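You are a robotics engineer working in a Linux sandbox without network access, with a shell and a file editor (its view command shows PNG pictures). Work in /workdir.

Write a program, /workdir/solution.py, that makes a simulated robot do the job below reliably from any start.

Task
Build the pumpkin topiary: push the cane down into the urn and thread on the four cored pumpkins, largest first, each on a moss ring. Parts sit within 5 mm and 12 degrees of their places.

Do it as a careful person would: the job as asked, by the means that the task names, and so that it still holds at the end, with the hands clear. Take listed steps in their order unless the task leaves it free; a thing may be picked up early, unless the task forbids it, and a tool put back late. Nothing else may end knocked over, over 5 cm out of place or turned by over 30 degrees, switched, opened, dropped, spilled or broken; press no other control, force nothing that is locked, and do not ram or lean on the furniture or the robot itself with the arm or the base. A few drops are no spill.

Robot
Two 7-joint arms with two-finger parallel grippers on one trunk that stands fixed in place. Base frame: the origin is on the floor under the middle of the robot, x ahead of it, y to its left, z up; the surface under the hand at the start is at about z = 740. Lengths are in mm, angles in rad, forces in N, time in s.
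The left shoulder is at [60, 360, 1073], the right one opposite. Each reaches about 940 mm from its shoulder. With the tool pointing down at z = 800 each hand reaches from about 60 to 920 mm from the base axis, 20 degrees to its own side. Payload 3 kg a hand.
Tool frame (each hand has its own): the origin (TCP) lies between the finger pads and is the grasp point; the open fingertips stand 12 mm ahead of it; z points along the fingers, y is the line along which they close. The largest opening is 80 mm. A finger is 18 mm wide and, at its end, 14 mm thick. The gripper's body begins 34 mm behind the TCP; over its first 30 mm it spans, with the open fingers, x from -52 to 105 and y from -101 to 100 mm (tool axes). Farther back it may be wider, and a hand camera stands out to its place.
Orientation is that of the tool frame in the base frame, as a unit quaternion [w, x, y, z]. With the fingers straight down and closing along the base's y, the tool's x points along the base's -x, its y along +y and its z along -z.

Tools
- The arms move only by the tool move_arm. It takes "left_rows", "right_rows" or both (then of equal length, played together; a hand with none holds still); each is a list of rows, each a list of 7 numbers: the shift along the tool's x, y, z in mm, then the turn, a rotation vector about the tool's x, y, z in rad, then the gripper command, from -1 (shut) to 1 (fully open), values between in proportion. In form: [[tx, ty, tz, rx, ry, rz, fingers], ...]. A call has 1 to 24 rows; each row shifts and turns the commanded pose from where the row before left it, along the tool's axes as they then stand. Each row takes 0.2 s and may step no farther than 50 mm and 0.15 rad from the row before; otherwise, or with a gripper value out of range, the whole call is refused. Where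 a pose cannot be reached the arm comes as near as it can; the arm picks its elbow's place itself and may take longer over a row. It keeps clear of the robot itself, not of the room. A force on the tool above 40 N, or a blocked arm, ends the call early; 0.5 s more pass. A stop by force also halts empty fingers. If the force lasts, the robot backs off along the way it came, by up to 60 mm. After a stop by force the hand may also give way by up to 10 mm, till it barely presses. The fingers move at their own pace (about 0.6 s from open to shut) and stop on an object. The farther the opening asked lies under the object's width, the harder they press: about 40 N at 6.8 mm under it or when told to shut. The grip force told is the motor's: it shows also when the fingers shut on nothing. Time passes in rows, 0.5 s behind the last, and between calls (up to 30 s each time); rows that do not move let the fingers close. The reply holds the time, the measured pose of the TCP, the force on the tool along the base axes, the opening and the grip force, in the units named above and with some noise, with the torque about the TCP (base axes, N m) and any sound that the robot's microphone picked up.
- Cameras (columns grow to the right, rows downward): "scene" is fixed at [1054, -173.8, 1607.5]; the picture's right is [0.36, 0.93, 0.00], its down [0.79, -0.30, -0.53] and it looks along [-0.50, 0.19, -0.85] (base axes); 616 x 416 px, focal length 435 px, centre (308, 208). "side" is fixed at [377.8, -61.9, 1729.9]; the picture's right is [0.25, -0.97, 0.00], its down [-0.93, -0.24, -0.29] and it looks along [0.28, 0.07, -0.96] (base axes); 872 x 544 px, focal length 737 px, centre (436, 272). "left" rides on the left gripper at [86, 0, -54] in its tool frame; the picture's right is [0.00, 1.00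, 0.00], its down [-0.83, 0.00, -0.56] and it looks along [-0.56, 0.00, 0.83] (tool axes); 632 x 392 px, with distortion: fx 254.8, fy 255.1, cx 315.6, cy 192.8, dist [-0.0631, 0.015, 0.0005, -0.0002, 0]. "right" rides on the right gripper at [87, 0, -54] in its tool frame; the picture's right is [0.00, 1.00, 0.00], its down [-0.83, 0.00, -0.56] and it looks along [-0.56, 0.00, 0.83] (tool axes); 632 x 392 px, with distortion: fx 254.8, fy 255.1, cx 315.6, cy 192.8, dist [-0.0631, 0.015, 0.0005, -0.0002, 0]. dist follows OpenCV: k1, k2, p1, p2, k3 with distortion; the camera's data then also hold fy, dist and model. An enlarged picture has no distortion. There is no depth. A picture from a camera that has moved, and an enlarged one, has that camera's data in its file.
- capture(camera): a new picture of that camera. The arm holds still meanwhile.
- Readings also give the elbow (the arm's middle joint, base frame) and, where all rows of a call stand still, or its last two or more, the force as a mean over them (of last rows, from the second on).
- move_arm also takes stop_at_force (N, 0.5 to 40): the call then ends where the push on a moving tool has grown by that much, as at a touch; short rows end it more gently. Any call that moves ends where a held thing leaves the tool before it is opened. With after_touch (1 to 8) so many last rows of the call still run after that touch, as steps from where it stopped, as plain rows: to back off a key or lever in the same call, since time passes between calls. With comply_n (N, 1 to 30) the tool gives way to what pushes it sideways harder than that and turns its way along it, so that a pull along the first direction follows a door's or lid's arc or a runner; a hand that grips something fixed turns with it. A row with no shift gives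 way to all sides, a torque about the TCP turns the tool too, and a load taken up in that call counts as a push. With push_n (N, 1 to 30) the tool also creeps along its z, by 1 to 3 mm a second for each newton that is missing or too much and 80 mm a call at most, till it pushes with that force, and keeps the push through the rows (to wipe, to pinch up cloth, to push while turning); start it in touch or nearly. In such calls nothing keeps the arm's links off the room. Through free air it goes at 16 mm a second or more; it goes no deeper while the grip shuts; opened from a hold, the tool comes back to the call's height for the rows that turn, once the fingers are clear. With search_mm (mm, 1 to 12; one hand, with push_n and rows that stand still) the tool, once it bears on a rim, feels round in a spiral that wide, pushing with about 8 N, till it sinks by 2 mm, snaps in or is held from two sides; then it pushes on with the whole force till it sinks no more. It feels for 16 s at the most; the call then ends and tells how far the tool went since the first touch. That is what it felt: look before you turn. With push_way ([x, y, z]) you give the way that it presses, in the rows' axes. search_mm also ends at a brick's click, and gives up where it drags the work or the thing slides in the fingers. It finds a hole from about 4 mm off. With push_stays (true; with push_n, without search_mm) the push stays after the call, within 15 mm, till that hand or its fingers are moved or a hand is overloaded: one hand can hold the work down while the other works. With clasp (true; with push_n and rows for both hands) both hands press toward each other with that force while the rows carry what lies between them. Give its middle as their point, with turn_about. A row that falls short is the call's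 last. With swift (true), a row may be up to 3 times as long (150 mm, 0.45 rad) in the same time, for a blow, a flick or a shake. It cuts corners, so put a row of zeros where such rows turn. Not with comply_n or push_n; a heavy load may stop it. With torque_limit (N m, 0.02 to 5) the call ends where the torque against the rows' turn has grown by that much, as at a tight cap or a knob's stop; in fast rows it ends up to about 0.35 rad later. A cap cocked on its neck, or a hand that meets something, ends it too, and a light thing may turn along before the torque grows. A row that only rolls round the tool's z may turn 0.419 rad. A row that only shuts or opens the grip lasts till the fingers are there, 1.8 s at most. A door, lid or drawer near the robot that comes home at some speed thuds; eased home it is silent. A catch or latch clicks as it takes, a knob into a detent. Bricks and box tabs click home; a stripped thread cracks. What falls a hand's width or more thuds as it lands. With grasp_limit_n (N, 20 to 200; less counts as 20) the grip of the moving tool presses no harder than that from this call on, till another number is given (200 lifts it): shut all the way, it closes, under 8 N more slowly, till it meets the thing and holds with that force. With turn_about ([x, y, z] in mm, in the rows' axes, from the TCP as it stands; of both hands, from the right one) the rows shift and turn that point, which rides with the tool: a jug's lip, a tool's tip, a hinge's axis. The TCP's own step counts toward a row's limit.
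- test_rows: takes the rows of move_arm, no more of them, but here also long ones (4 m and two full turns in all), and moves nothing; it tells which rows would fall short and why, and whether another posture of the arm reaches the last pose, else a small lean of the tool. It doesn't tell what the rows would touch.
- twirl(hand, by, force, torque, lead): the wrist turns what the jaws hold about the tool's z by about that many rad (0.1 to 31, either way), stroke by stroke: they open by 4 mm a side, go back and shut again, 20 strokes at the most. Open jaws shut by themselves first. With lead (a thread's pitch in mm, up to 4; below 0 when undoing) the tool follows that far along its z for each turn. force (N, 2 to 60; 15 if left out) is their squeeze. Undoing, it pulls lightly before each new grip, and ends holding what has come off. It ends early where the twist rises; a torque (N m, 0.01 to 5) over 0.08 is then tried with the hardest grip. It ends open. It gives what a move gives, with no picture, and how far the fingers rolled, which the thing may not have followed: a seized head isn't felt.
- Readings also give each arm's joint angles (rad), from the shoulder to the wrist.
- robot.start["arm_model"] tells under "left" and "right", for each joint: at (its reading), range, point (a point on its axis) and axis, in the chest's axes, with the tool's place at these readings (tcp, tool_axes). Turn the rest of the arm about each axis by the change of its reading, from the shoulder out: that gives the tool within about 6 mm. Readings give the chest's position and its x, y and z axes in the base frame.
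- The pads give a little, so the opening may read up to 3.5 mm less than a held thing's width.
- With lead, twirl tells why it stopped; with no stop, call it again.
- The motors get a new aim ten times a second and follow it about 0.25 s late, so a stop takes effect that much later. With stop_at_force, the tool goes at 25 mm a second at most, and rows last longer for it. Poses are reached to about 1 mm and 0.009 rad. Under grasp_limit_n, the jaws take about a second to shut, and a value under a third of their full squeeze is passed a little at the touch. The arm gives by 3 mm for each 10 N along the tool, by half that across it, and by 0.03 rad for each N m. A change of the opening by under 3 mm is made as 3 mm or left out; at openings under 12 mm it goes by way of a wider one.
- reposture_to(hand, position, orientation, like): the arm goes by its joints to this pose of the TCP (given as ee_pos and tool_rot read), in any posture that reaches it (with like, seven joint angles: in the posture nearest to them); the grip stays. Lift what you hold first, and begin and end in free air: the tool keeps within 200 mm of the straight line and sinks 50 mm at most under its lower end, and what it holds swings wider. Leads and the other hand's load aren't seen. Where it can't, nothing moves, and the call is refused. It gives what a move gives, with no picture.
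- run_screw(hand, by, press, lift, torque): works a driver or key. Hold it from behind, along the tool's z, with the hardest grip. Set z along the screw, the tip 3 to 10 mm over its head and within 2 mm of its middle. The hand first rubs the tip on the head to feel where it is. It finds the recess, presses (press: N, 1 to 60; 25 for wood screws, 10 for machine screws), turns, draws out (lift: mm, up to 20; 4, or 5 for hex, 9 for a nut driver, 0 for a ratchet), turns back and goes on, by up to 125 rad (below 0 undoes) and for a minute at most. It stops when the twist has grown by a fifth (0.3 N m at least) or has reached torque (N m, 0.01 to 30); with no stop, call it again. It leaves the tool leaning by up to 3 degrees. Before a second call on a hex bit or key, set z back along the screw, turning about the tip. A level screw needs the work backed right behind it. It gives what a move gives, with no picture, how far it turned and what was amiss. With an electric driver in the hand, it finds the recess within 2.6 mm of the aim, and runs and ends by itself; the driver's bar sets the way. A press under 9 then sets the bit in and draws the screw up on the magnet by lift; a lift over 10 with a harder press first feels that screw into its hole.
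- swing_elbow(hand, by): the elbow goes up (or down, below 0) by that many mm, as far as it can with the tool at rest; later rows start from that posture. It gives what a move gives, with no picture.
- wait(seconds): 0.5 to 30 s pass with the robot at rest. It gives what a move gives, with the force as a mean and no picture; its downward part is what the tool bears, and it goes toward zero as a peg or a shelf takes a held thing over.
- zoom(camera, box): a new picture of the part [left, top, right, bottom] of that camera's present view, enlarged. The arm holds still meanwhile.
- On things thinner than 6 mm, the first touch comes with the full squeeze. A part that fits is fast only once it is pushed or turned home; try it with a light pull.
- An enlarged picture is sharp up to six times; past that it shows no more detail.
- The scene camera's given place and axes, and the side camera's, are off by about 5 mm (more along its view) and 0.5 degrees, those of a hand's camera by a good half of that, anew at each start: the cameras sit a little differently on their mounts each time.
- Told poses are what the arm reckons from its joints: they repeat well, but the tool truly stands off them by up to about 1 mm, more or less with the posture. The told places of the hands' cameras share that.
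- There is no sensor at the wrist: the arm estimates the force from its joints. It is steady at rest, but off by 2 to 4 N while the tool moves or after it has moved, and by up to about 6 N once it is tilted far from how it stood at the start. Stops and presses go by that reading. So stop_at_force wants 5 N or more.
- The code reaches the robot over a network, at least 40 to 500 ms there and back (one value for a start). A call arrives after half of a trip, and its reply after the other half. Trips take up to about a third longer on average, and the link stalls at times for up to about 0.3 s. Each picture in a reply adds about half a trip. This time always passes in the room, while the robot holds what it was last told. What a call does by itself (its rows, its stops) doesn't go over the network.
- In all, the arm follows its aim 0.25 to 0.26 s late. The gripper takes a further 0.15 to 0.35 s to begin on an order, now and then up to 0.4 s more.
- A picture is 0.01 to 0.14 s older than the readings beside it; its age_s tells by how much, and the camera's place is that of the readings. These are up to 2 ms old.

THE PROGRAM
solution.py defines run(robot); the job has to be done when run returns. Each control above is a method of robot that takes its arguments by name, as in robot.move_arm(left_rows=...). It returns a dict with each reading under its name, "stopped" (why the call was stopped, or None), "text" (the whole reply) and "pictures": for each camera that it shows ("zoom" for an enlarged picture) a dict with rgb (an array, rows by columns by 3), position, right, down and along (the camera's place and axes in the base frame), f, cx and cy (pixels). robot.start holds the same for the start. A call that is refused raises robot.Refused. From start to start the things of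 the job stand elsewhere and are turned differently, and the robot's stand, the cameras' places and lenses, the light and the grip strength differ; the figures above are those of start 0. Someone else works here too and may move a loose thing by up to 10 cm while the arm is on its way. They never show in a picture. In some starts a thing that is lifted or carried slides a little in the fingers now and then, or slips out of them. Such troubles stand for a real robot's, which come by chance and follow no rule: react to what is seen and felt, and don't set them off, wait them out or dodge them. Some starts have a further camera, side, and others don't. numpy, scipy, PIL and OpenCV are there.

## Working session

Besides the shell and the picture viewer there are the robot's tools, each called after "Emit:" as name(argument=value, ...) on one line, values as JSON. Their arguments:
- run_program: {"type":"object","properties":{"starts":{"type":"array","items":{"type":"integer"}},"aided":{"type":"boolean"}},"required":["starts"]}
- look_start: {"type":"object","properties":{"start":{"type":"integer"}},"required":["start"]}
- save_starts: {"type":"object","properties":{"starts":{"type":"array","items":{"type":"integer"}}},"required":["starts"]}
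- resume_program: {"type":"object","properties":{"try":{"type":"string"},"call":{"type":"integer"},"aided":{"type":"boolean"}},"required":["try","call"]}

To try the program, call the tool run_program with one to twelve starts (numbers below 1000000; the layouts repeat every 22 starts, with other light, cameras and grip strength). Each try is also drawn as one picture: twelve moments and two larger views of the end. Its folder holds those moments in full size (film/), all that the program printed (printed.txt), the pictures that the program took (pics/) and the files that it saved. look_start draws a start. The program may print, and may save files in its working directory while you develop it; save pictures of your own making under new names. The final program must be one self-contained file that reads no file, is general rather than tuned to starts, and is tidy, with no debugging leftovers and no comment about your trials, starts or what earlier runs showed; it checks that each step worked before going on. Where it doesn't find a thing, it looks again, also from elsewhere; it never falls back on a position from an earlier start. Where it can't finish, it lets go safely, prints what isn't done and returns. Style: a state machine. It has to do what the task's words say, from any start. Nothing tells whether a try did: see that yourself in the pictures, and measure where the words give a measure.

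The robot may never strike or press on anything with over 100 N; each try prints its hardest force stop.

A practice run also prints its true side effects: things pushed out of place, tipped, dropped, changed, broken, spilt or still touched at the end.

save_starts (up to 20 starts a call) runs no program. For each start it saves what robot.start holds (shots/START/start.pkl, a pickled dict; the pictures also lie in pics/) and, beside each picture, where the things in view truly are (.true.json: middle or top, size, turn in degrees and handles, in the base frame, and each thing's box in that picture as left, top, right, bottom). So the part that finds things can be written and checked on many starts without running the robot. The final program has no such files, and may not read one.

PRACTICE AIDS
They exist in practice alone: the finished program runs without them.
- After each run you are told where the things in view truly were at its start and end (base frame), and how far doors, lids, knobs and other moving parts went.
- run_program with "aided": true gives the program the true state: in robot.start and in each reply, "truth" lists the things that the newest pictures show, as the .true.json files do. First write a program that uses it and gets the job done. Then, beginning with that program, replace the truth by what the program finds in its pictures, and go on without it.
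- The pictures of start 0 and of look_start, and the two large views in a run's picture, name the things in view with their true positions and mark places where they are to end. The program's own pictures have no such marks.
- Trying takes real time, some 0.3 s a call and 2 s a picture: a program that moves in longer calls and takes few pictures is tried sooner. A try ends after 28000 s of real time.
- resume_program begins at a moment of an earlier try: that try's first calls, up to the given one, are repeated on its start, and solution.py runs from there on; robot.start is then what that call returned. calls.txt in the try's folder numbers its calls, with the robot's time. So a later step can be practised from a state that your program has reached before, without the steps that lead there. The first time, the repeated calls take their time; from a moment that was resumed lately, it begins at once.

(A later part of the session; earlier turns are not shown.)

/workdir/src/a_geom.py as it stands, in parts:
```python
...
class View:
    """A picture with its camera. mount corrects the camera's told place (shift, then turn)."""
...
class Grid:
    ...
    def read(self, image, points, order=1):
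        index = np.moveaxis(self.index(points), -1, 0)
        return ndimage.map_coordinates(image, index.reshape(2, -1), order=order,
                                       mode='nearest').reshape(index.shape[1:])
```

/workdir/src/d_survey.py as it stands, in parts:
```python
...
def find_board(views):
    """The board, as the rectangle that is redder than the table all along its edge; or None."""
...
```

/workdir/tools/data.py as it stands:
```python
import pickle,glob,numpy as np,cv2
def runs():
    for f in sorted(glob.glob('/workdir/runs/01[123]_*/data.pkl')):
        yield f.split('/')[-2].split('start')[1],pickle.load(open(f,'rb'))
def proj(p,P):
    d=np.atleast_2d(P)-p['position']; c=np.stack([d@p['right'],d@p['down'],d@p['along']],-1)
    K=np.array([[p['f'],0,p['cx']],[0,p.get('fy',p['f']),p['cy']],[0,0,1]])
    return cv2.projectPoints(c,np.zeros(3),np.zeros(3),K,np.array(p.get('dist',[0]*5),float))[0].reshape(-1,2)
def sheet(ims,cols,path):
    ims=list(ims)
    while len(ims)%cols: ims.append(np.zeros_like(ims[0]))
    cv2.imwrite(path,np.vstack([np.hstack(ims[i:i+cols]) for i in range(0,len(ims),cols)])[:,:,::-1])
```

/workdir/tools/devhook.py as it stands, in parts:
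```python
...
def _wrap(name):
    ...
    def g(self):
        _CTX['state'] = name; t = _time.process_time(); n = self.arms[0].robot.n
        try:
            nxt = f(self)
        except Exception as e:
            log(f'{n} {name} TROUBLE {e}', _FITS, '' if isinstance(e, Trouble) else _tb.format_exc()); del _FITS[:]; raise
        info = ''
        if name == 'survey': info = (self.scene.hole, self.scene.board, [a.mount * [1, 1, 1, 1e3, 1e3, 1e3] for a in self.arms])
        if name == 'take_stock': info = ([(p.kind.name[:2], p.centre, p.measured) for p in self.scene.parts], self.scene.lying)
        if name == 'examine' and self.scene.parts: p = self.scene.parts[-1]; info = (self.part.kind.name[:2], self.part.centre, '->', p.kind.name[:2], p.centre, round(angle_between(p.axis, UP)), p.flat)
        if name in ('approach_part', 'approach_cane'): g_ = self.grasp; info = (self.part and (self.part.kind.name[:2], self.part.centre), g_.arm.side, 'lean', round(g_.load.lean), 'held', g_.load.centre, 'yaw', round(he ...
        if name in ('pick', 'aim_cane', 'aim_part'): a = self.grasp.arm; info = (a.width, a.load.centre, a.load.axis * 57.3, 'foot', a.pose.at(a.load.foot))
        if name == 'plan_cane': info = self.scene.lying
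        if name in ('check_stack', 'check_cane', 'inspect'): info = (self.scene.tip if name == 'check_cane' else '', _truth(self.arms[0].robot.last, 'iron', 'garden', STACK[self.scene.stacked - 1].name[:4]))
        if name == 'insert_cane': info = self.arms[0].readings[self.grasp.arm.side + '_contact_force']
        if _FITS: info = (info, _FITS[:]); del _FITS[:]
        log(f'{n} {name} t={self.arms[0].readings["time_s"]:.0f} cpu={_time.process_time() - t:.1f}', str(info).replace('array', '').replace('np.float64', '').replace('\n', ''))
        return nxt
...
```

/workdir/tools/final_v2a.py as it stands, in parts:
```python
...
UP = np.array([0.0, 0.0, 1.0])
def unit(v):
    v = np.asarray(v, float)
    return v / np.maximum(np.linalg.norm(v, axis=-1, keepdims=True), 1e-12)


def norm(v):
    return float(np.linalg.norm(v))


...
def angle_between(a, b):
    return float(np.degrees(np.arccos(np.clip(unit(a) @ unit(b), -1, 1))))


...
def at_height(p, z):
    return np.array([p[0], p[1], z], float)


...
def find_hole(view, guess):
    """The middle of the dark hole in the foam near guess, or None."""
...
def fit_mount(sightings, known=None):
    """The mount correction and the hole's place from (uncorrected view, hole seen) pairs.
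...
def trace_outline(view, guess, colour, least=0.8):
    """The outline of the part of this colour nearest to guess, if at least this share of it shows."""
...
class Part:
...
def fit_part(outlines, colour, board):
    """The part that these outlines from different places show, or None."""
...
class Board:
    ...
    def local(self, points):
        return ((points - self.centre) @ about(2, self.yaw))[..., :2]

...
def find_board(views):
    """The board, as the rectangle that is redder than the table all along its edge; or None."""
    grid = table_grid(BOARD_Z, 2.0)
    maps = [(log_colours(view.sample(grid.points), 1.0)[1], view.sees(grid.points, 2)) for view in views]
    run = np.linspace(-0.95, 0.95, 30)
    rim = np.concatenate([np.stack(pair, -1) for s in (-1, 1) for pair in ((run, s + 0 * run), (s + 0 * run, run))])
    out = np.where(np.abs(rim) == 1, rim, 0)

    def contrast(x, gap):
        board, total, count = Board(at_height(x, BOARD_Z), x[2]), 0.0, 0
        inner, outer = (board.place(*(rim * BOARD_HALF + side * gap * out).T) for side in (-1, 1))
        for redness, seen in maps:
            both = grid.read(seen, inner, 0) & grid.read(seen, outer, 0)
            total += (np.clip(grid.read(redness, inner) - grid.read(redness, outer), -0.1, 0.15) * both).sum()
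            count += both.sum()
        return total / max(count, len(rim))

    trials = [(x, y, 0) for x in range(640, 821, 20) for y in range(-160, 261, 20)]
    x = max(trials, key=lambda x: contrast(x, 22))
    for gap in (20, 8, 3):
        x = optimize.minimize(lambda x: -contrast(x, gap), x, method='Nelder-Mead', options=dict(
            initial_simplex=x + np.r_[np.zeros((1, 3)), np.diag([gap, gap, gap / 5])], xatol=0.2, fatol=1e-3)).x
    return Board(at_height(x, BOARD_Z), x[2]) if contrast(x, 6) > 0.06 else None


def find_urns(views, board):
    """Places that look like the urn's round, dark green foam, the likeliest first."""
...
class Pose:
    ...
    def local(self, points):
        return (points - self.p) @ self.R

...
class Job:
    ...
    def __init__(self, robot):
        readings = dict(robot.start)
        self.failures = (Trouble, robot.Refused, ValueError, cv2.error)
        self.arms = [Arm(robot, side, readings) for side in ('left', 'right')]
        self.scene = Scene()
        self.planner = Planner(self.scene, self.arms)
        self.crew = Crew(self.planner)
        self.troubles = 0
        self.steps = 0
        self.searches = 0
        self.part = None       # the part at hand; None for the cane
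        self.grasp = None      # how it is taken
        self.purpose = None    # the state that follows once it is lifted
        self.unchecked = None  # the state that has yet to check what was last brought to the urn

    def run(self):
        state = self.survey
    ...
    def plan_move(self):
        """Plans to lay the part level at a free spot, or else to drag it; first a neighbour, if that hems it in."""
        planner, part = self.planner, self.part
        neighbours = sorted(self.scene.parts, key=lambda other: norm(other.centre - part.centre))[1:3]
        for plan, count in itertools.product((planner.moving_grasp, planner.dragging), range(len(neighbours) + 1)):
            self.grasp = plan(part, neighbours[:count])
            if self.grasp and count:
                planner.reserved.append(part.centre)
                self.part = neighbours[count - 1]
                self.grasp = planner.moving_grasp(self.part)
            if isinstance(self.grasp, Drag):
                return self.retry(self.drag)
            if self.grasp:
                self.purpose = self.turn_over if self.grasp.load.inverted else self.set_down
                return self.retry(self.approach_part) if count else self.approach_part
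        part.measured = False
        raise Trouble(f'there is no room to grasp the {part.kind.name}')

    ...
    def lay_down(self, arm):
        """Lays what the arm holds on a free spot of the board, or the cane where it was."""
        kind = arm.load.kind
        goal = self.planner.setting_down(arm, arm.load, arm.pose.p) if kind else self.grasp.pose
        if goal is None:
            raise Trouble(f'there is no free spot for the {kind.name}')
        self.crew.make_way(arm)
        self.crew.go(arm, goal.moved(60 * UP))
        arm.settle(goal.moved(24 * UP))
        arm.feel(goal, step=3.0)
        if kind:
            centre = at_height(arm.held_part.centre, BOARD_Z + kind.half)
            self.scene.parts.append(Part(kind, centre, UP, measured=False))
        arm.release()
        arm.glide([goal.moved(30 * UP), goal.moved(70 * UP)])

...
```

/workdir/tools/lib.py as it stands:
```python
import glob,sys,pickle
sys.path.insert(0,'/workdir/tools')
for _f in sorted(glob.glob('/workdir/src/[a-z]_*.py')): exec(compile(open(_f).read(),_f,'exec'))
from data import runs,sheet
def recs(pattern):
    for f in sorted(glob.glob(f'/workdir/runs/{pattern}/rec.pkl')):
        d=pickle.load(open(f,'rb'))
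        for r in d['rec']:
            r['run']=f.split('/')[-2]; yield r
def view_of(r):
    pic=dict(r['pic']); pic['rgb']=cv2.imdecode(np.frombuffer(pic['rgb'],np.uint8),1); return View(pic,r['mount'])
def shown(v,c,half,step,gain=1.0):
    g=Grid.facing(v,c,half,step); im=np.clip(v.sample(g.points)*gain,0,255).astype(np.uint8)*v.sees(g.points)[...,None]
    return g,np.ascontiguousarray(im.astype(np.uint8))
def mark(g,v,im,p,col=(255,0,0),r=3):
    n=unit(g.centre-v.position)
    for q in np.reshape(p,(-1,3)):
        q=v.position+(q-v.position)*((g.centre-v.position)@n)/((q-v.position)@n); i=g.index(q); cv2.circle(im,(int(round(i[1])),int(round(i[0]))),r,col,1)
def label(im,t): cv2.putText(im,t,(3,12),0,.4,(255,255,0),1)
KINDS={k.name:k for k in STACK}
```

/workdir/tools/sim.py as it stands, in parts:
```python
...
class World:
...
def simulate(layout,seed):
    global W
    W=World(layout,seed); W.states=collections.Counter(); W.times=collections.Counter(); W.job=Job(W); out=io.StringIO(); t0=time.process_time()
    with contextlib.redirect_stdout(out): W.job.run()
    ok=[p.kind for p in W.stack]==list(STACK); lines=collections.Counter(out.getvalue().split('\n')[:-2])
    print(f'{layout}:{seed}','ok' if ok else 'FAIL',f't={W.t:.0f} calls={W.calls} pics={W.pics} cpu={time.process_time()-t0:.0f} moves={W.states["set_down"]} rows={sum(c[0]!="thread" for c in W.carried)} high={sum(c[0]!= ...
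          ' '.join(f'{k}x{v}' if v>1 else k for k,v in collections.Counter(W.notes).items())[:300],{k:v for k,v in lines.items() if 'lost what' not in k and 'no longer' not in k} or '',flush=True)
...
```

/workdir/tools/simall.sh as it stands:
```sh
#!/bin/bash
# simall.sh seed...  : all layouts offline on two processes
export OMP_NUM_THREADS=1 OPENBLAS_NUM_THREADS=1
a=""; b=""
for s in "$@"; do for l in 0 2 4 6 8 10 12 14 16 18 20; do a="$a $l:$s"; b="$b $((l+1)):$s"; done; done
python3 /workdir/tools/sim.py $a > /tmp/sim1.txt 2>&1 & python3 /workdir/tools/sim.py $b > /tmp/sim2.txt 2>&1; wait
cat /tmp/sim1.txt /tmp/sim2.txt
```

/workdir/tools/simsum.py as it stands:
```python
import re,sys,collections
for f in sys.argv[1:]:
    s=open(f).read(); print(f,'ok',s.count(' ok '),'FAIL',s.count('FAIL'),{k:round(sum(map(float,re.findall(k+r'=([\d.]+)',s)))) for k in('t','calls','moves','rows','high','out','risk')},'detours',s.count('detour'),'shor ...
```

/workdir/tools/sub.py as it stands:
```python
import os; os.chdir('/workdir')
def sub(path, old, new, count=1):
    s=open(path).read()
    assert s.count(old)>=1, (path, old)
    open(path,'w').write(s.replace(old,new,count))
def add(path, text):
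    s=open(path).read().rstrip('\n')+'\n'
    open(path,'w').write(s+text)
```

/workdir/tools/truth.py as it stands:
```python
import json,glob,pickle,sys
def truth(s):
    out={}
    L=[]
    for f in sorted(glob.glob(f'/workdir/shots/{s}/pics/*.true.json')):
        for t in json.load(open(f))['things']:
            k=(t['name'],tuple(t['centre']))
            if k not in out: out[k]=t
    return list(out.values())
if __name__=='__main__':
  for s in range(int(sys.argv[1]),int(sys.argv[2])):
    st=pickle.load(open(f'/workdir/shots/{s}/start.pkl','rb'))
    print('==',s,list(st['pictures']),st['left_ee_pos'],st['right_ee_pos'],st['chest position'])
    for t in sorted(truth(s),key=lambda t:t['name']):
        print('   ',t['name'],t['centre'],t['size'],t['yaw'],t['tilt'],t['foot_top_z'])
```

View /tmp/t5.png

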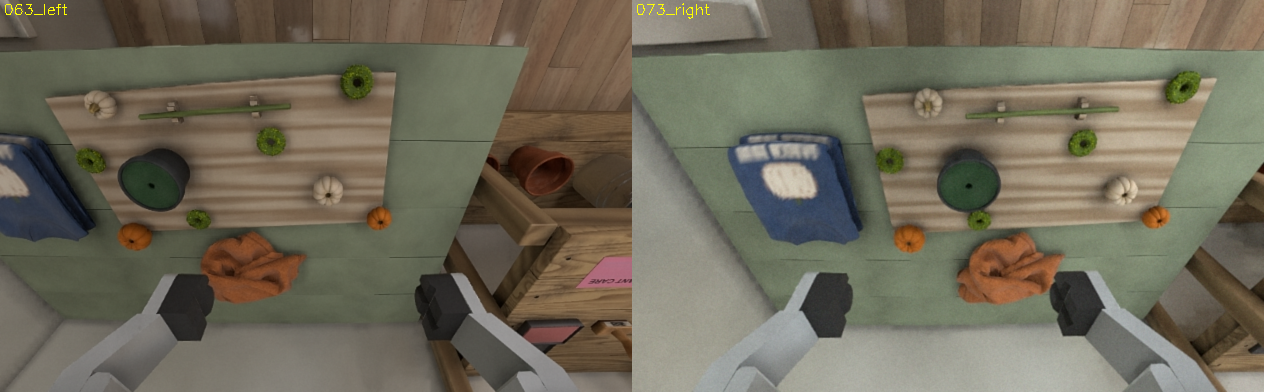

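```bash
cd /workdir && sed -n 75,82p src/d_survey.py; sed -n '/^class View/,/def sample/p' src/a_geom.py; cat > /tmp/b.py <<'E'
exec(open('/workdir/tools/lib.py').read())
import json
from PIL import Image
np.set_printoptions(precision=1,suppress=True,linewidth=200)
def load(f,m):
    j=json.load(open(f[:-4]+'.json')); j['rgb']=np.array(Image.open(f).convert('RGB')); return View(j,m)
R='runs/034_start3008/pics/'
rng=np.random.default_rng(0)
for i in range(24):
    m=[np.r_[rng.normal(0,1.5,3),rng.normal(0,.003,3)] for _ in range(2)]
    B=find_board([load(R+'063_left.png',m[0]),load(R+'073_right.png',m[1])]); print(B and (B.centre[:2],round(B.yaw,1)),end=' ')
E
python3 /tmp/b.py | sed 's/array//g;s/np.float64//g'; echo; grep -h " survey " runs/03[23]*/log.txt | cut -c1-200 | head -3
```

```text
            initial_simplex=x + np.r_[np.zeros((1, 3)), np.diag([gap, gap, gap / 5])], xatol=0.2, fatol=1e-3)).x
    return Board(at_height(x, BOARD_Z), x[2]) if contrast(x, 6) > 0.06 else None


def find_urns(views, board):
    """Places that look like the urn's round, dark green foam, the likeliest first."""
    grid = table_grid(FOAM_Z, 2.0)
    foam = table_map(views, grid, lambda bright, redness, yellowness:
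class View:
    """A picture with its camera. mount corrects the camera's told place (shift, then turn)."""

    def __init__(self, picture, mount=np.zeros(6)):
        told = np.array([picture['right'], picture['down'], picture['along']], float).T
        told = Rotation.from_matrix(told).as_matrix()
        self.picture = picture
        self.position = np.array(picture['position'], float) + told @ mount[:3]
        self.axes = told @ rotation(mount[3:])
        self.focal = np.array([picture['f'], picture.get('fy', picture['f'])], float)
        self.centre = np.array([picture['cx'], picture['cy']], float)
        self.dist = np.array(picture.get('dist', np.zeros(5)), float)
        self.size = np.array(picture['rgb'].shape[1::-1])

    def pixels(self, points):
        local = (np.asarray(points, float) - self.position) @ self.axes
        flat = local[..., :2] / np.maximum(local[..., 2:], 1e-3)
        r2 = np.minimum((flat ** 2).sum(-1, keepdims=True), 4.0)
        return flat * (1 + r2 * (self.dist[0] + r2 * self.dist[1])) * self.focal + self.centre

    def sees(self, points, margin=0):
        uv = self.pixels(points)
        return ((uv >= margin) & (uv <= self.size - 1 - margin)).all(-1)

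    def sample(self, points):
(([713.3,  90.6]), (3.3)) (([711.4,  89.3]), (3.0)) (([710.5,  90.9]), (2.9)) (([712.3,  91. ]), (3.4)) (([712.3,  87.1]), (3.0)) (([714.8,  91. ]), (3.5)) (([713.9,  90.2]), (3.2)) (([713.4,  88.8]), (3.3)) (([712.6,  90.3]), (2.9)) (([710.8,  92.4]), (3.0)) (([712.9,  89.8]), (3.0)) (([712.5,  89.8]), (3.0)) (([711.3,  90.8]), (3.4)) (([711.7,  90.4]), (3.3)) (([710.8,  90.1]), (2.8)) (([713.1,  87.2]), (3.3)) (([711.9,  88.8]), (2.9)) (([713.4,  90.8]), (3.1)) (([708.6,  90.6]), (3.4)) (([710.1,  84.8]), (2.8)) (([714.8,  93.5]), (3.0)) (([713.4,  89. ]), (3.3)) (([714.4,  91.3]), (3.3)) (([708. ,  89.9]), (3.1)) 
0 survey t=66 cpu=1.8 (([696.7, -26.7, 806.5]), Board(centre=([705.9,  -9.7, 752. ]), yaw=(1.7804855449643175)), [([ 0.6,  0.2,  7.1, -0.4, -4.1, -1.4]), ([-0.4,  3.5,  2.4,  0.4, -4.7,  2. ])])
0 survey t=60 cpu=2.2 (([ 805.5, -102.6,  806.5]), Board(centre=([754.6, -58.6, 752. ]), yaw=(-1.1681989169079199)), [([-0.8, -0.8, -4.6, -1.2,  0.2, -0.7]), ([ 1.8,  0.3,  4.7,  3.4,  4.2, -2. ])])
0 survey t=68 cpu=1.8 (([740.9, -70.6, 806.5]), Board(centre=([713.9, -63.4, 752. ]), yaw=(0.0032096053092327556)), [([ 0.9, -0.4,  0.8, -1.2, -2. ,  4.1]), ([ 1.6, -0.9, -0.7, -2.7,  3.1,  2.6])])
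```

```bash
cd /workdir && sed -n '/def calibrate/,/def measure_lying_cane/p' src/h_look.py; sed -n '/^def fit_mount/,/^def /p' src/b_vision.py;  sed -n '/^def fit_part/,/^def /p' src/c_parts.py; sed -n '/^def cloth_heights/,/^def /p' src/d_survey.py
```

```text
    def calibrate(self, arm, guess, known=None):
        """Fits the camera's mount to views of the urn's hole near guess; returns the hole's place, or None."""
        arm.mount, sightings = np.zeros(6), []
        views = self.close_ups(arm, at_height(guess, URN_RIM_Z + 25), 60, MOUNT_VIEWS, apart=0)
        for count, view in enumerate(itertools.islice(views, 10)):
            seen = find_hole(view, guess)
            if seen is not None:
                sightings.append((view, seen))
            elif count and not sightings:
                break
        if len(sightings) < (5 if known is None else 3):
            return None
        mount, hole, worst = fit_mount(sightings, known)
        if worst > 1.5:
            return None
        arm.mount = mount
        return hole

    def measure_part(self, part):
        """The part as close-ups from several sides show it, or None."""
        colour, board, outlines = part.kind.colour, self.planner.scene.board, []
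        for arm in self.planner.nearest_first(part.centre):
            for count, view in enumerate(self.close_ups(arm, part.centre, 52, PART_VIEWS, [part])):
                outlines = [*outlines, *filter(None, [trace_outline(view, part.centre, colour)])][-4:]
                marked = colour == 'green' or any(o.hole is not None or o.stem is not None for o in outlines)
                found = fit_part(outlines, colour, board) if marked and len(outlines) >= 2 else None
                if found and (found.flat or len(outlines) >= 3):
                    return found
                if count >= 2 + bool(outlines):
                    break
            if not outlines:
                return None
        found = fit_part(outlines, colour, board) if len(outlines) >= (2 if marked else 3) else None
        return found if found and (marked or not found.flat) else None

    def measure_cane(self, arm, ends, places, slack, skip=(), also=()):
        """The ends of the cane near these, or None, and the two pictures, which show the points in also too."""
        traces = []
        for view in itertools.islice(self.close_ups(arm, [*ends, *also], slack + 18, places, skip, apart=30), 4):
            traced = trace_cane(view, *ends, slack)
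            if traced is not None:
                traces.append((view, traced))
            if len(traces) == 2:
                return fit_cane(traces), [view for view, _ in traces]
        return None, []

    def measure_lying_cane(self, guess):
def fit_mount(sightings, known=None):
    """The mount correction and the hole's place from (uncorrected view, hole seen) pairs.

    known is the hole's place by the other camera. Also returns the largest miss of a line of sight, in mm.
    """
    def misses(x):
        out = []
        for view, seen in sightings:
            moved = View(view.picture, x[:6])
            ray = unit(moved.axes @ view.axes.T @ (seen - view.position))
            out.append(np.cross(x[6:] - moved.position, ray))
        return np.array(out)

    def residuals(x):
        astray = x[8] - HOLE_Z if known is None else x[6:] - known
        return np.r_[misses(x).ravel() / 0.3, x[:3] / [2, 2, 4], x[3:6] / 0.0035, astray / 0.7]

    first = np.r_[np.zeros(6), np.median([seen for _, seen in sightings], axis=0)]
    x = optimize.least_squares(residuals, first, x_scale=[1] * 3 + [0.003] * 3 + [1] * 3).x
    return x[:6], x[6:], np.linalg.norm(misses(x), axis=1).max()


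def fit_part(outlines, colour, board):
    """The part that these outlines from different places show, or None."""
    middle = crossing([o.view.position for o in outlines], [o.middle - o.view.position for o in outlines])
    leans = [np.zeros(2)] + [20 * level(way)[:2] for way in range(0, 360, 90)]
    fits = []
    for kind in dict.fromkeys(k for k in STACK if k.colour == colour):
        for side in (1,) if kind is RING else (1, -1):
            doubt = 0.0 if side > 0 else 3.0
            for lean in leans:
                def pose(x):
                    return x[:3], side * unit(np.r_[x[3:] / 20, 1.0])
                x, cost = solve(lambda x: shape_misses(outlines, kind, *pose(x)), np.r_[middle, lean])
                fits.append((cost + doubt + 8.0, Part(kind, *pose(x))))
            inset = board.inset(middle)
            if inset > 2 or inset < -0.7 * kind.radius:
                z = (BOARD_Z if inset > 0 else TABLE_Z) + kind.half
                x, cost = solve(lambda x: np.r_[shape_misses(outlines, kind, x, side * UP), (x[2] - z) / 0.6], middle)
                fits.append((cost + doubt, Part(kind, at_height(x, z), side * UP, True)))
    cost, part = min(fits, key=lambda fit: fit[0])
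    return part if cost < 22 * len(outlines) and TABLE_Z < part.centre[2] < CANE_TOP_Z else None


def silhouette(view, part):
def cloth_heights(views, board, parts, grid):
    """How high the orange and blue cloth beside the board may reach, on this grid."""
    cloth = table_map(views, grid, lambda bright, redness, yellowness: (redness > 0.38) | (yellowness < -0.15)) > 0
    cloth &= board.near(grid.points) & (board.inset(grid.points) < 0) & (board.local(grid.points)[..., 0] > -150)
    for part in parts:
        cloth &= np.linalg.norm((grid.points - part.centre)[..., :2], axis=-1) > part.kind.radius + 12
    cloth = cv2.morphologyEx(ndimage.binary_fill_holes(cloth).astype(np.uint8), cv2.MORPH_OPEN, disc(14 / grid.step))
    return TABLE_Z + cloth * np.minimum(28 + 0.7 * grid.step * ndimage.distance_transform_edt(cloth), 85)
```

```bash
cd /workdir && cat > /tmp/b.py <<'E'
exec(open('/workdir/tools/lib.py').read())
import json,os
from PIL import Image
np.set_printoptions(precision=1,suppress=True,linewidth=200)
R='runs/034_start3008/pics/'
def load(f,m=np.zeros(6)):
    j=json.load(open(R+f+'.json')); j['rgb']=np.array(Image.open(R+f+'.png').convert('RGB')); return View(j,m)
v=[load('003_left'),load('007_right')]; B=find_board(v); g=find_urns(v,B)[0]; print(B,g)
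z=[9,13,15,17,20,22,24,28,30,33,37,39,41,44,46,48,52,54,57,59]
ms=[];known=None
for grp in(z[:10],z[10:]):
    s=[(w,find_hole(w,g)) for w in(load('%03d_zoom'%n) for n in grp)]; s=[x for x in s if x[1] is not None]
    m,h,worst=fit_mount(s,known); known=h; ms.append(m); print(len(s),m*[1,1,1,1e3,1e3,1e3],h,worst)
mr,ml=ms
B=find_board([load('063_left',ml),load('073_right',mr)]); print(B)
for trio in((264,266,268),(288,290,292),(450,453,455)):
    o=[trace_outline(load('%d_zoom'%n,ml),np.array([613.,105,771]),'orange') for n in trio]
    for k in(2,3):
        p=fit_part(o[:k],'orange',B); print(k,p and (p.kind.name,p.centre,round(angle_between(p.axis,UP)),p.flat,B.local(p.centre)))
E
python3 /tmp/b.py | sed 's/array//g;s/np.float64//g'
```

```text
Board(centre=([710.7,  90.9, 752. ]), yaw=(3.1397738210326582)) [714. -24. 808.]
10 [-1.6  0.   4.2  6.6  2.1  4.1] [712.5 -19.2 806.9] 0.37855238444386446
10 [0.2 0.3 5.9 1.6 3.  0.7] [711.9 -19.7 807. ] 0.24452378693521684
Board(centre=([709.4, 128.3, 752. ]), yaw=(2.8130552712043824))
2 ('large pumpkin', ([615. , 117. , 775.8]), 24, False, ([-94.9,  -6.7]))
3 ('large pumpkin', ([614.9, 116.9, 776.2]), 25, False, ([-95. ,  -6.7]))
2 ('large pumpkin', ([616.2, 117.4, 776.1]), 27, False, ([-93.6,  -6.4]))
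3 ('large pumpkin', ([616.1, 117.4, 776.4]), 28, False, ([-93.8,  -6.3]))
2 ('large pumpkin', ([616.3, 117.3, 775.7]), 26, False, ([-93.6,  -6.4]))
3 ('large pumpkin', ([616.2, 117.2, 776.1]), 27, False, ([-93.7,  -6.5]))
```

```bash
cd /workdir
cp -r src tools/src_v2a
python3 - <<'E'
import sys; sys.path.insert(0,'/workdir/tools')
from sub import sub
sub('src/d_survey.py','''    x = max(trials, key=lambda x: contrast(x, 22))
    for gap in (20, 8, 3):
        x = optimize.minimize(lambda x: -contrast(x, gap), x, method='Nelder-Mead', options=dict(
            initial_simplex=x + np.r_[np.zeros((1, 3)), np.diag([gap, gap, gap / 5])], xatol=0.2, fatol=1e-3)).x
''','''    x = max(trials, key=lambda x: contrast(x, 22))
    for gap, step in itertools.product((14, 9, 6, 4, 3), np.diag([0.5, 0.5, 0.08])):
        x = max(x + np.outer(range(-12, 13), gap * step), key=lambda x: contrast(x, gap))
    x = optimize.minimize(lambda x: -contrast(x, 3), x, method='Nelder-Mead', options=dict(
        initial_simplex=x + np.r_[np.zeros((1, 3)), np.diag([2, 2, 0.4])], xatol=0.2, fatol=1e-3)).x
''')
E
cat > tools/boardtest.py <<'E'
exec(open('/workdir/tools/lib.py').read())
import json,os,re,time
from PIL import Image
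from truth import truth
old={}; exec(open('/workdir/tools/final_v2a.py').read(),old)
def load(f):
    j=json.load(open(f[:-4]+'.json')); j['rgb']=np.array(Image.open(f).convert('RGB')); return j
rng=np.random.default_rng(int(sys.argv[1])); E=[]; T=np.zeros(2)
for d in sorted(glob.glob('/workdir/runs/029_*')+glob.glob('/workdir/runs/03[0234]_*'))[int(sys.argv[1])::2]:
    s=int(d.split('start')[-1])%22; b=[t for t in truth(s if s!=16 else 38) if 'board' in t['name']][0]
    L,R=([f for f in sorted(glob.glob(f'{d}/pics/*_{h}.png'),key=lambda f:int(os.path.basename(f).split('_')[0])) if '/000_' not in f][:2] for h in('left','right'))
    for l,r in zip(L,R):
        pl,pr=load(l),load(r)
        for k in range(5):
            v=[View(p,np.r_[rng.normal(0,1.5,2),rng.normal(0,4),rng.normal(0,.0035,3)]*(k>0)) for p in(pl,pr)]; e=[]
            for i,f in enumerate((old['find_board'],find_board)):
                t=time.process_time(); B=f(v); T[i]+=time.process_time()-t
                e+=[999,999] if B is None else [norm((B.centre-b['centre'])[:2]),abs(B.yaw-(b['yaw']+90))]
            E.append(e)
            if max(e[0],e[2])>12 or max(e[1],e[3])>2: print(os.path.basename(d),os.path.basename(l),k,np.round(e,1))
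E=np.array(E); print(len(E),'old >12mm',(E[:,0]>12).sum(),'new',(E[:,2]>12).sum(),'median',np.median(E,0).round(2),'max',E.max(0).round(1),'s',T/len(E))
E
export OMP_NUM_THREADS=1 OPENBLAS_NUM_THREADS=1; python3 tools/boardtest.py 0 > /tmp/bt0.txt 2>&1 & python3 tools/boardtest.py 1 > /tmp/bt1.txt 2>&1; wait; tail -25 /tmp/bt0.txt; tail -25 /tmp/bt1.txt; python3 /tmp/b.py | sed 's/array//g;s/np.float64//g' | sed -n 4p
```

```text
034_start3010 063_left.png 1 [12.   0.  12.1  0. ]
300 old >12mm 1 new 1 median [3.29 0.2  3.32 0.18] max [12.   1.  12.1  1. ] s [0.1876676  0.24802358]
029_start1011 068_left.png 3 [12.3  0.2 12.2  0.2]
030_start1017 003_left.png 3 [12.1  0.  11.8  0.2]
033_start2015 069_left.png 4 [12.6  0.3 12.8  0.3]
034_start3005 003_left.png 2 [12.   0.  12.1  0.1]
034_start3005 064_left.png 1 [ 3.2  0.  13.4  0.1]
300 old >12mm 4 new 4 median [4.77 0.2  4.88 0.19] max [12.6  0.8 13.4  0.9] s [0.18668628 0.24817557]
Board(centre=([711.1,  90.9, 752. ]), yaw=(2.949813633989357))
```

```bash
cd /workdir && cat > tools/boardtest2.py <<'E'
exec(open('/workdir/tools/lib.py').read())
import json,os
from PIL import Image
from truth import truth
old={}; exec(open('/workdir/tools/final_v2a.py').read(),old)
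def load(f):
    j=json.load(open(f[:-4]+'.json')); j['rgb']=np.array(Image.open(f).convert('RGB')); return j
num=lambda f:int(os.path.basename(f).split('_')[0])
rng=np.random.default_rng(int(sys.argv[1])); E=[]
for d in sorted(glob.glob('/workdir/runs/029_*')+glob.glob('/workdir/runs/03[0234]_*'))[int(sys.argv[1])::2]:
    s=int(d.split('start')[-1])%22; T=truth(s if s!=16 else 38); b=[t for t in T if 'board' in t['name']][0]
    g=at_height([t for t in T if 'urn' in t['name']][0]['centre'],808)
    L,R=([f for f in sorted(glob.glob(f'{d}/pics/*_{h}.png'),key=num) if num(f)][:2] for h in('left','right'))
    Z=[f for f in sorted(glob.glob(f'{d}/pics/*_zoom.png'),key=num) if num(f)<num(L[1])]
    if len(Z)!=20: print('skip',d,len(Z)); continue
    ms=[];known=None
    for grp in(Z[:10],Z[10:]):
        sg=[(w,find_hole(w,g)) for w in(View(load(f)) for f in grp)]; m,known,_=fit_mount([x for x in sg if x[1] is not None],known); ms.append(m)
    if g[1]<0: ms=ms[::-1]
    pl,pr=load(L[1]),load(R[1])
    for k in range(60 if '3008' in d else 14):
        v=[View(p,m+np.r_[rng.normal(0,.4,3),rng.normal(0,.0008,3)]*(k>0)) for p,m in zip((pl,pr),ms)]; e=[]
        for f in(old['find_board'],find_board):
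            B=f(v); e+=[999,999] if B is None else [norm((B.centre-b['centre'])[:2]),abs(B.yaw-(b['yaw']+90))]
        E.append(e)
        if max(e[0],e[2])>7 or max(e[1],e[3])>1.5: print(os.path.basename(d),k,np.round(e,1))
E=np.array(E); print(len(E),'old >7mm',(E[:,0]>7).sum(),'new',(E[:,2]>7).sum(),'median',np.median(E,0).round(2),'max',E.max(0).round(1))
E
export OMP_NUM_THREADS=1 OPENBLAS_NUM_THREADS=1; python3 tools/boardtest2.py 0 > /tmp/bt0.txt 2>&1 & python3 tools/boardtest2.py 1 > /tmp/bt1.txt 2>&1; wait; tail -25 /tmp/bt0.txt; tail -25 /tmp/bt1.txt
```

```text
034_start3008 0 [33.2  0.3  1.4  0. ]
034_start3008 2 [31.3  0.3  1.7  0. ]
034_start3008 4 [38.1  0.1  0.7  0.1]
034_start3008 5 [38.1  0.1  0.9  0.1]
034_start3008 6 [36.7  0.2  1.6  0. ]
034_start3008 8 [28.7  0.1  1.2  0. ]
034_start3008 10 [37.4  0.1  1.1  0.1]
034_start3008 11 [36.   0.1  1.6  0. ]
034_start3008 14 [37.3  0.1  1.4  0.1]
034_start3008 20 [37.9  0.   1.2  0.1]
034_start3008 21 [35.2  0.3  1.1  0.1]
034_start3008 30 [36.2  0.2  1.2  0.1]
034_start3008 35 [38.1  0.   0.8  0. ]
034_start3008 39 [36.3  0.2  1.4  0.1]
034_start3008 40 [36.6  0.3  1.2  0.1]
034_start3008 42 [36.4  0.1  1.7  0. ]
034_start3008 44 [36.5  0.2  1.3  0.1]
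034_start3008 46 [18.3  0.1  1.6  0. ]
034_start3008 52 [36.1  0.1  1.6  0. ]
034_start3008 58 [17.9  0.1  1.5  0.1]
466 old >7mm 20 new 0 median [1.88 0.12 1.81 0.1 ] max [38.1  0.6  4.2  0.6]
420 old >7mm 0 new 0 median [2.33 0.06 2.34 0.06] max [4.6 0.5 4.6 0.5]
```

```bash
cd /workdir && sed -n '/def recover/,$p' src/i_job.py; for s in 032_start2002 032_start2042 029_start1001 029_start1010 032_start2009; do echo $s; cat runs/$s/printed.txt | cut -c1-100; done
```

```text
    def recover(self):
        """Draws empty hands back, lays down what is held, and finds out how things stand."""
        for arm in sorted(self.arms, key=lambda arm: arm.load is not None):
            if arm.load is None:
                self.crew.withdraw(arm)
            else:
                self.lay_down(arm)
                self.unchecked = None
        return self.unchecked or (self.survey if self.scene.hole is None else self.take_stock)

    def give_up(self):
        """Lets go of what is held, clears the hands and tells what is left to do."""
        scene = self.scene
        for arm in self.arms:
            for step in (self.lay_down, Arm.lower, Arm.release, self.crew.withdraw, self.crew.park):
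                with contextlib.suppress(*self.failures):
                    if arm.load or step in (self.crew.withdraw, self.crew.park):
                        step(arm)
        left = ['push the cane down into the urn'] * (not scene.standing or self.unchecked == self.check_cane)
        left += [f'thread on the {kind.name}' for kind in STACK[scene.stacked:]]
        print('Not done: ' + ', '.join(left or ['set the topiary upright']) + '.')

    def finish(self):
        for arm in self.arms:
            self.crew.park(arm)
        print('The topiary is built.')


def run(robot):
    Job(robot).run()
032_start2002
aim_part: the right hand lost what it held
pick: the left hand lost what it held
aim_part: the medium pumpkin has tipped in the fingers
aim_part: the medium pumpkin has tipped in the fingers
aim_part: the medium pumpkin has tipped in the fingers
aim_part: the medium pumpkin has tipped in the fingers
recover: the left hand lost what it held
check_stack: the medium pumpkin is not on the cane
aim_part: the right hand lost what it held
The topiary is built.
032_start2042
approach_part: the moss ring is no longer where it was
aim_part: the left hand lost what it held
aim_part: the right hand lost what it held
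set_down: the right hand lost what it held
aim_part: the stemmed pumpkin has tipped in the fingers
The topiary is built.
029_start1001
aim_part: the left hand lost what it held
aim_part: the left hand lost what it held
approach_part: the moss ring is no longer where it was
aim_part: the right hand lost what it held
The topiary is built.
029_start1010
approach_part: the medium pumpkin is no longer where it was
aim_part: the left hand lost what it held
The topiary is built.
032_start2009
choose: the stemmed pumpkin is not in sight
check_stack: the stemmed pumpkin is not on the cane
The topiary is built.
```

```bash
cd /workdir && python3 - <<'E'
import sys; sys.path.insert(0,'/workdir/tools')
from sub import sub
f='src/i_job.py'
sub(f,'''        self.unchecked = None  # the state that has yet to check what was last brought to the urn
''','''        self.unchecked = None  # the state that has yet to check what was last brought to the urn
        self.laid = []         # the spots where parts were laid down
''')
sub(f,'''        """Plans to lay the part level at a free spot, or else to drag it; first a neighbour, if that hems it in."""
        planner, part = self.planner, self.part
''','''        """Plans to lay the part level at a free spot, or else to drag it; first a neighbour, if that hems it in.

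        A spot where the part was laid before, to no avail, is avoided.
        """
        planner, part = self.planner, self.part
        planner.reserved += [spot for spot in self.laid if norm(spot - part.centre) < 30]
''')
sub(f,'''            self.scene.parts.append(Part(kind, centre, UP, measured=False))
''','''            self.scene.parts.append(Part(kind, centre, UP, measured=False))
            self.laid.append(centre)
''')
E
python3 tools/build.py && diff tools/final_v2a.py solution.py; awk 'length>120' solution.py | wc -l
# forced test: the first spot where something is laid always leaves the part leaning
cat > /tmp/loop.py <<'E'
import sys; A=sys.argv[1:]; sys.argv=sys.argv[:1]; __name__='x'
exec(open('/workdir/tools/sim.py').read())
_mv=World.move_arm
def mv(s,**kw):
    before={id(v[0]):v[0] for v in s.held.values()}; r=_mv(s,**kw)
    for o in before.values():
        if o!='cane' and o in s.parts and not any(v[0] is o for v in s.held.values()):
            s.bad=getattr(s,'bad',o.centre.copy())
            if norm((o.centre-s.bad)[:2])<25: o.flat=False; o.axis=unit([0,.45,1]); o.centre=o.centre+4*UP; s.notes.append('leans')
    return r
World.move_arm=mv
for a in A: simulate(int(a),0)
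E
export OMP_NUM_THREADS=1 OPENBLAS_NUM_THREADS=1; python3 /tmp/loop.py 16 2 5 > /tmp/l1.txt 2>&1 & python3 /tmp/loop.py 7 9 18 > /tmp/l2.txt 2>&1; wait; cat /tmp/l1.txt /tmp/l2.txt | cut -c1-220
```

```text
569,571c569,572
<     for gap in (20, 8, 3):
<         x = optimize.minimize(lambda x: -contrast(x, gap), x, method='Nelder-Mead', options=dict(
<             initial_simplex=x + np.r_[np.zeros((1, 3)), np.diag([gap, gap, gap / 5])], xatol=0.2, fatol=1e-3)).x
---
>     for gap, step in itertools.product((14, 9, 6, 4, 3), np.diag([0.5, 0.5, 0.08])):
>         x = max(x + np.outer(range(-12, 13), gap * step), key=lambda x: contrast(x, gap))
>     x = optimize.minimize(lambda x: -contrast(x, 3), x, method='Nelder-Mead', options=dict(
>         initial_simplex=x + np.r_[np.zeros((1, 3)), np.diag([2, 2, 0.4])], xatol=0.2, fatol=1e-3)).x
1711a1713
>         self.laid = []         # the spots where parts were laid down
1849c1851,1854
<         """Plans to lay the part level at a free spot, or else to drag it; first a neighbour, if that hems it in."""
---
>         """Plans to lay the part level at a free spot, or else to drag it; first a neighbour, if that hems it in.
> 
>         A spot where the part was laid before, to no avail, is avoided.
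>         """
1850a1856
>         planner.reserved += [spot for spot in self.laid if norm(spot - part.centre) < 30]
1947a1954
>             self.laid.append(centre)
0
16:0 ok t=708 calls=289 pics=111 cpu=13 moves=3 rows=309 high=107 out=0 risk=27.7 cal10x2 Lmo31>47! leans weak2 Lca35>35! Lla6>29 Lmo9>60 Lmo25>60 Lsm9>60 detour:set_down:True Lst12>46 
2:0 ok t=687 calls=291 pics=113 cpu=10 moves=3 rows=262 high=79 out=0 risk=17.6 cal10x2 weak2x3 Lca35>20! Lme-17>37 detour:set_down:True leans Lsm-14>60 Lmo16>60 Lst21>60 
5:0 ok t=626 calls=262 pics=109 cpu=7 moves=2 rows=262 high=139 out=0 risk=32.6 cal10x2 weak2x2 Lca34>34! Lla23>60 detour:approach_part:True Lmo16>60 Lsm19>60 Lmo-10>60 leans Lst30>80! 
7:0 ok t=833 calls=332 pics=120 cpu=15 moves=5 rows=468 high=247 out=0 risk=64.5 cal10x2 weak2x4 Lca34>34! Lla27>60 Lmo44>55! Lme-10>60 detour:set_down:Truex2 leansx2 detour:examine:Truex2 Lmo-8>60 Lmo40>44! Lst17>60 det
9:0 ok t=642 calls=272 pics=112 cpu=13 moves=3 rows=235 high=82 out=0 risk=18.6 cal10x2 weak2x2 Lsm33>47! leans Lca35>20! Lmo43>43! Lme-16>60 Lmo18>60 Lsm39>39! Lmo2>60 
18:0 ok t=788 calls=327 pics=121 cpu=11 moves=5 rows=450 high=91 out=0 risk=22.2 cal10x2 weak2x4 Lmo-11>60 leans Lsm-60>60 Lca35>35! Lmo-13>60 Lmo-5>41 
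```

```bash
cd /workdir && timeout 570 tools/simall.sh 1 > /tmp/v3_1.txt; python3 tools/simsum.py /tmp/v3_1.txt; grep -E "FAIL|Error|\{" /tmp/v3_1.txt | cut -c1-260
```

```text
/tmp/v3_1.txt ok 22 FAIL 0 {'t': 15027, 'calls': 6194, 'moves': 38, 'rows': 5538, 'high': 2357, 'out': 0, 'risk': 504} detours 10 short 0 troubles 1
8:1 ok t=743 calls=303 pics=147 cpu=15 moves=3 rows=249 high=73 out=0 risk=15.7 cal10x2 weak2x5 Lca35>35! slip Lme-20>60 detour:approach_part:False Lmo-7>60 Lmo-12>60 {'approach_part: the left arm finds no free way': 1}
```

```bash
cd /workdir && cp solution.py tools/final_v3.py
```

```text
(no output)
```

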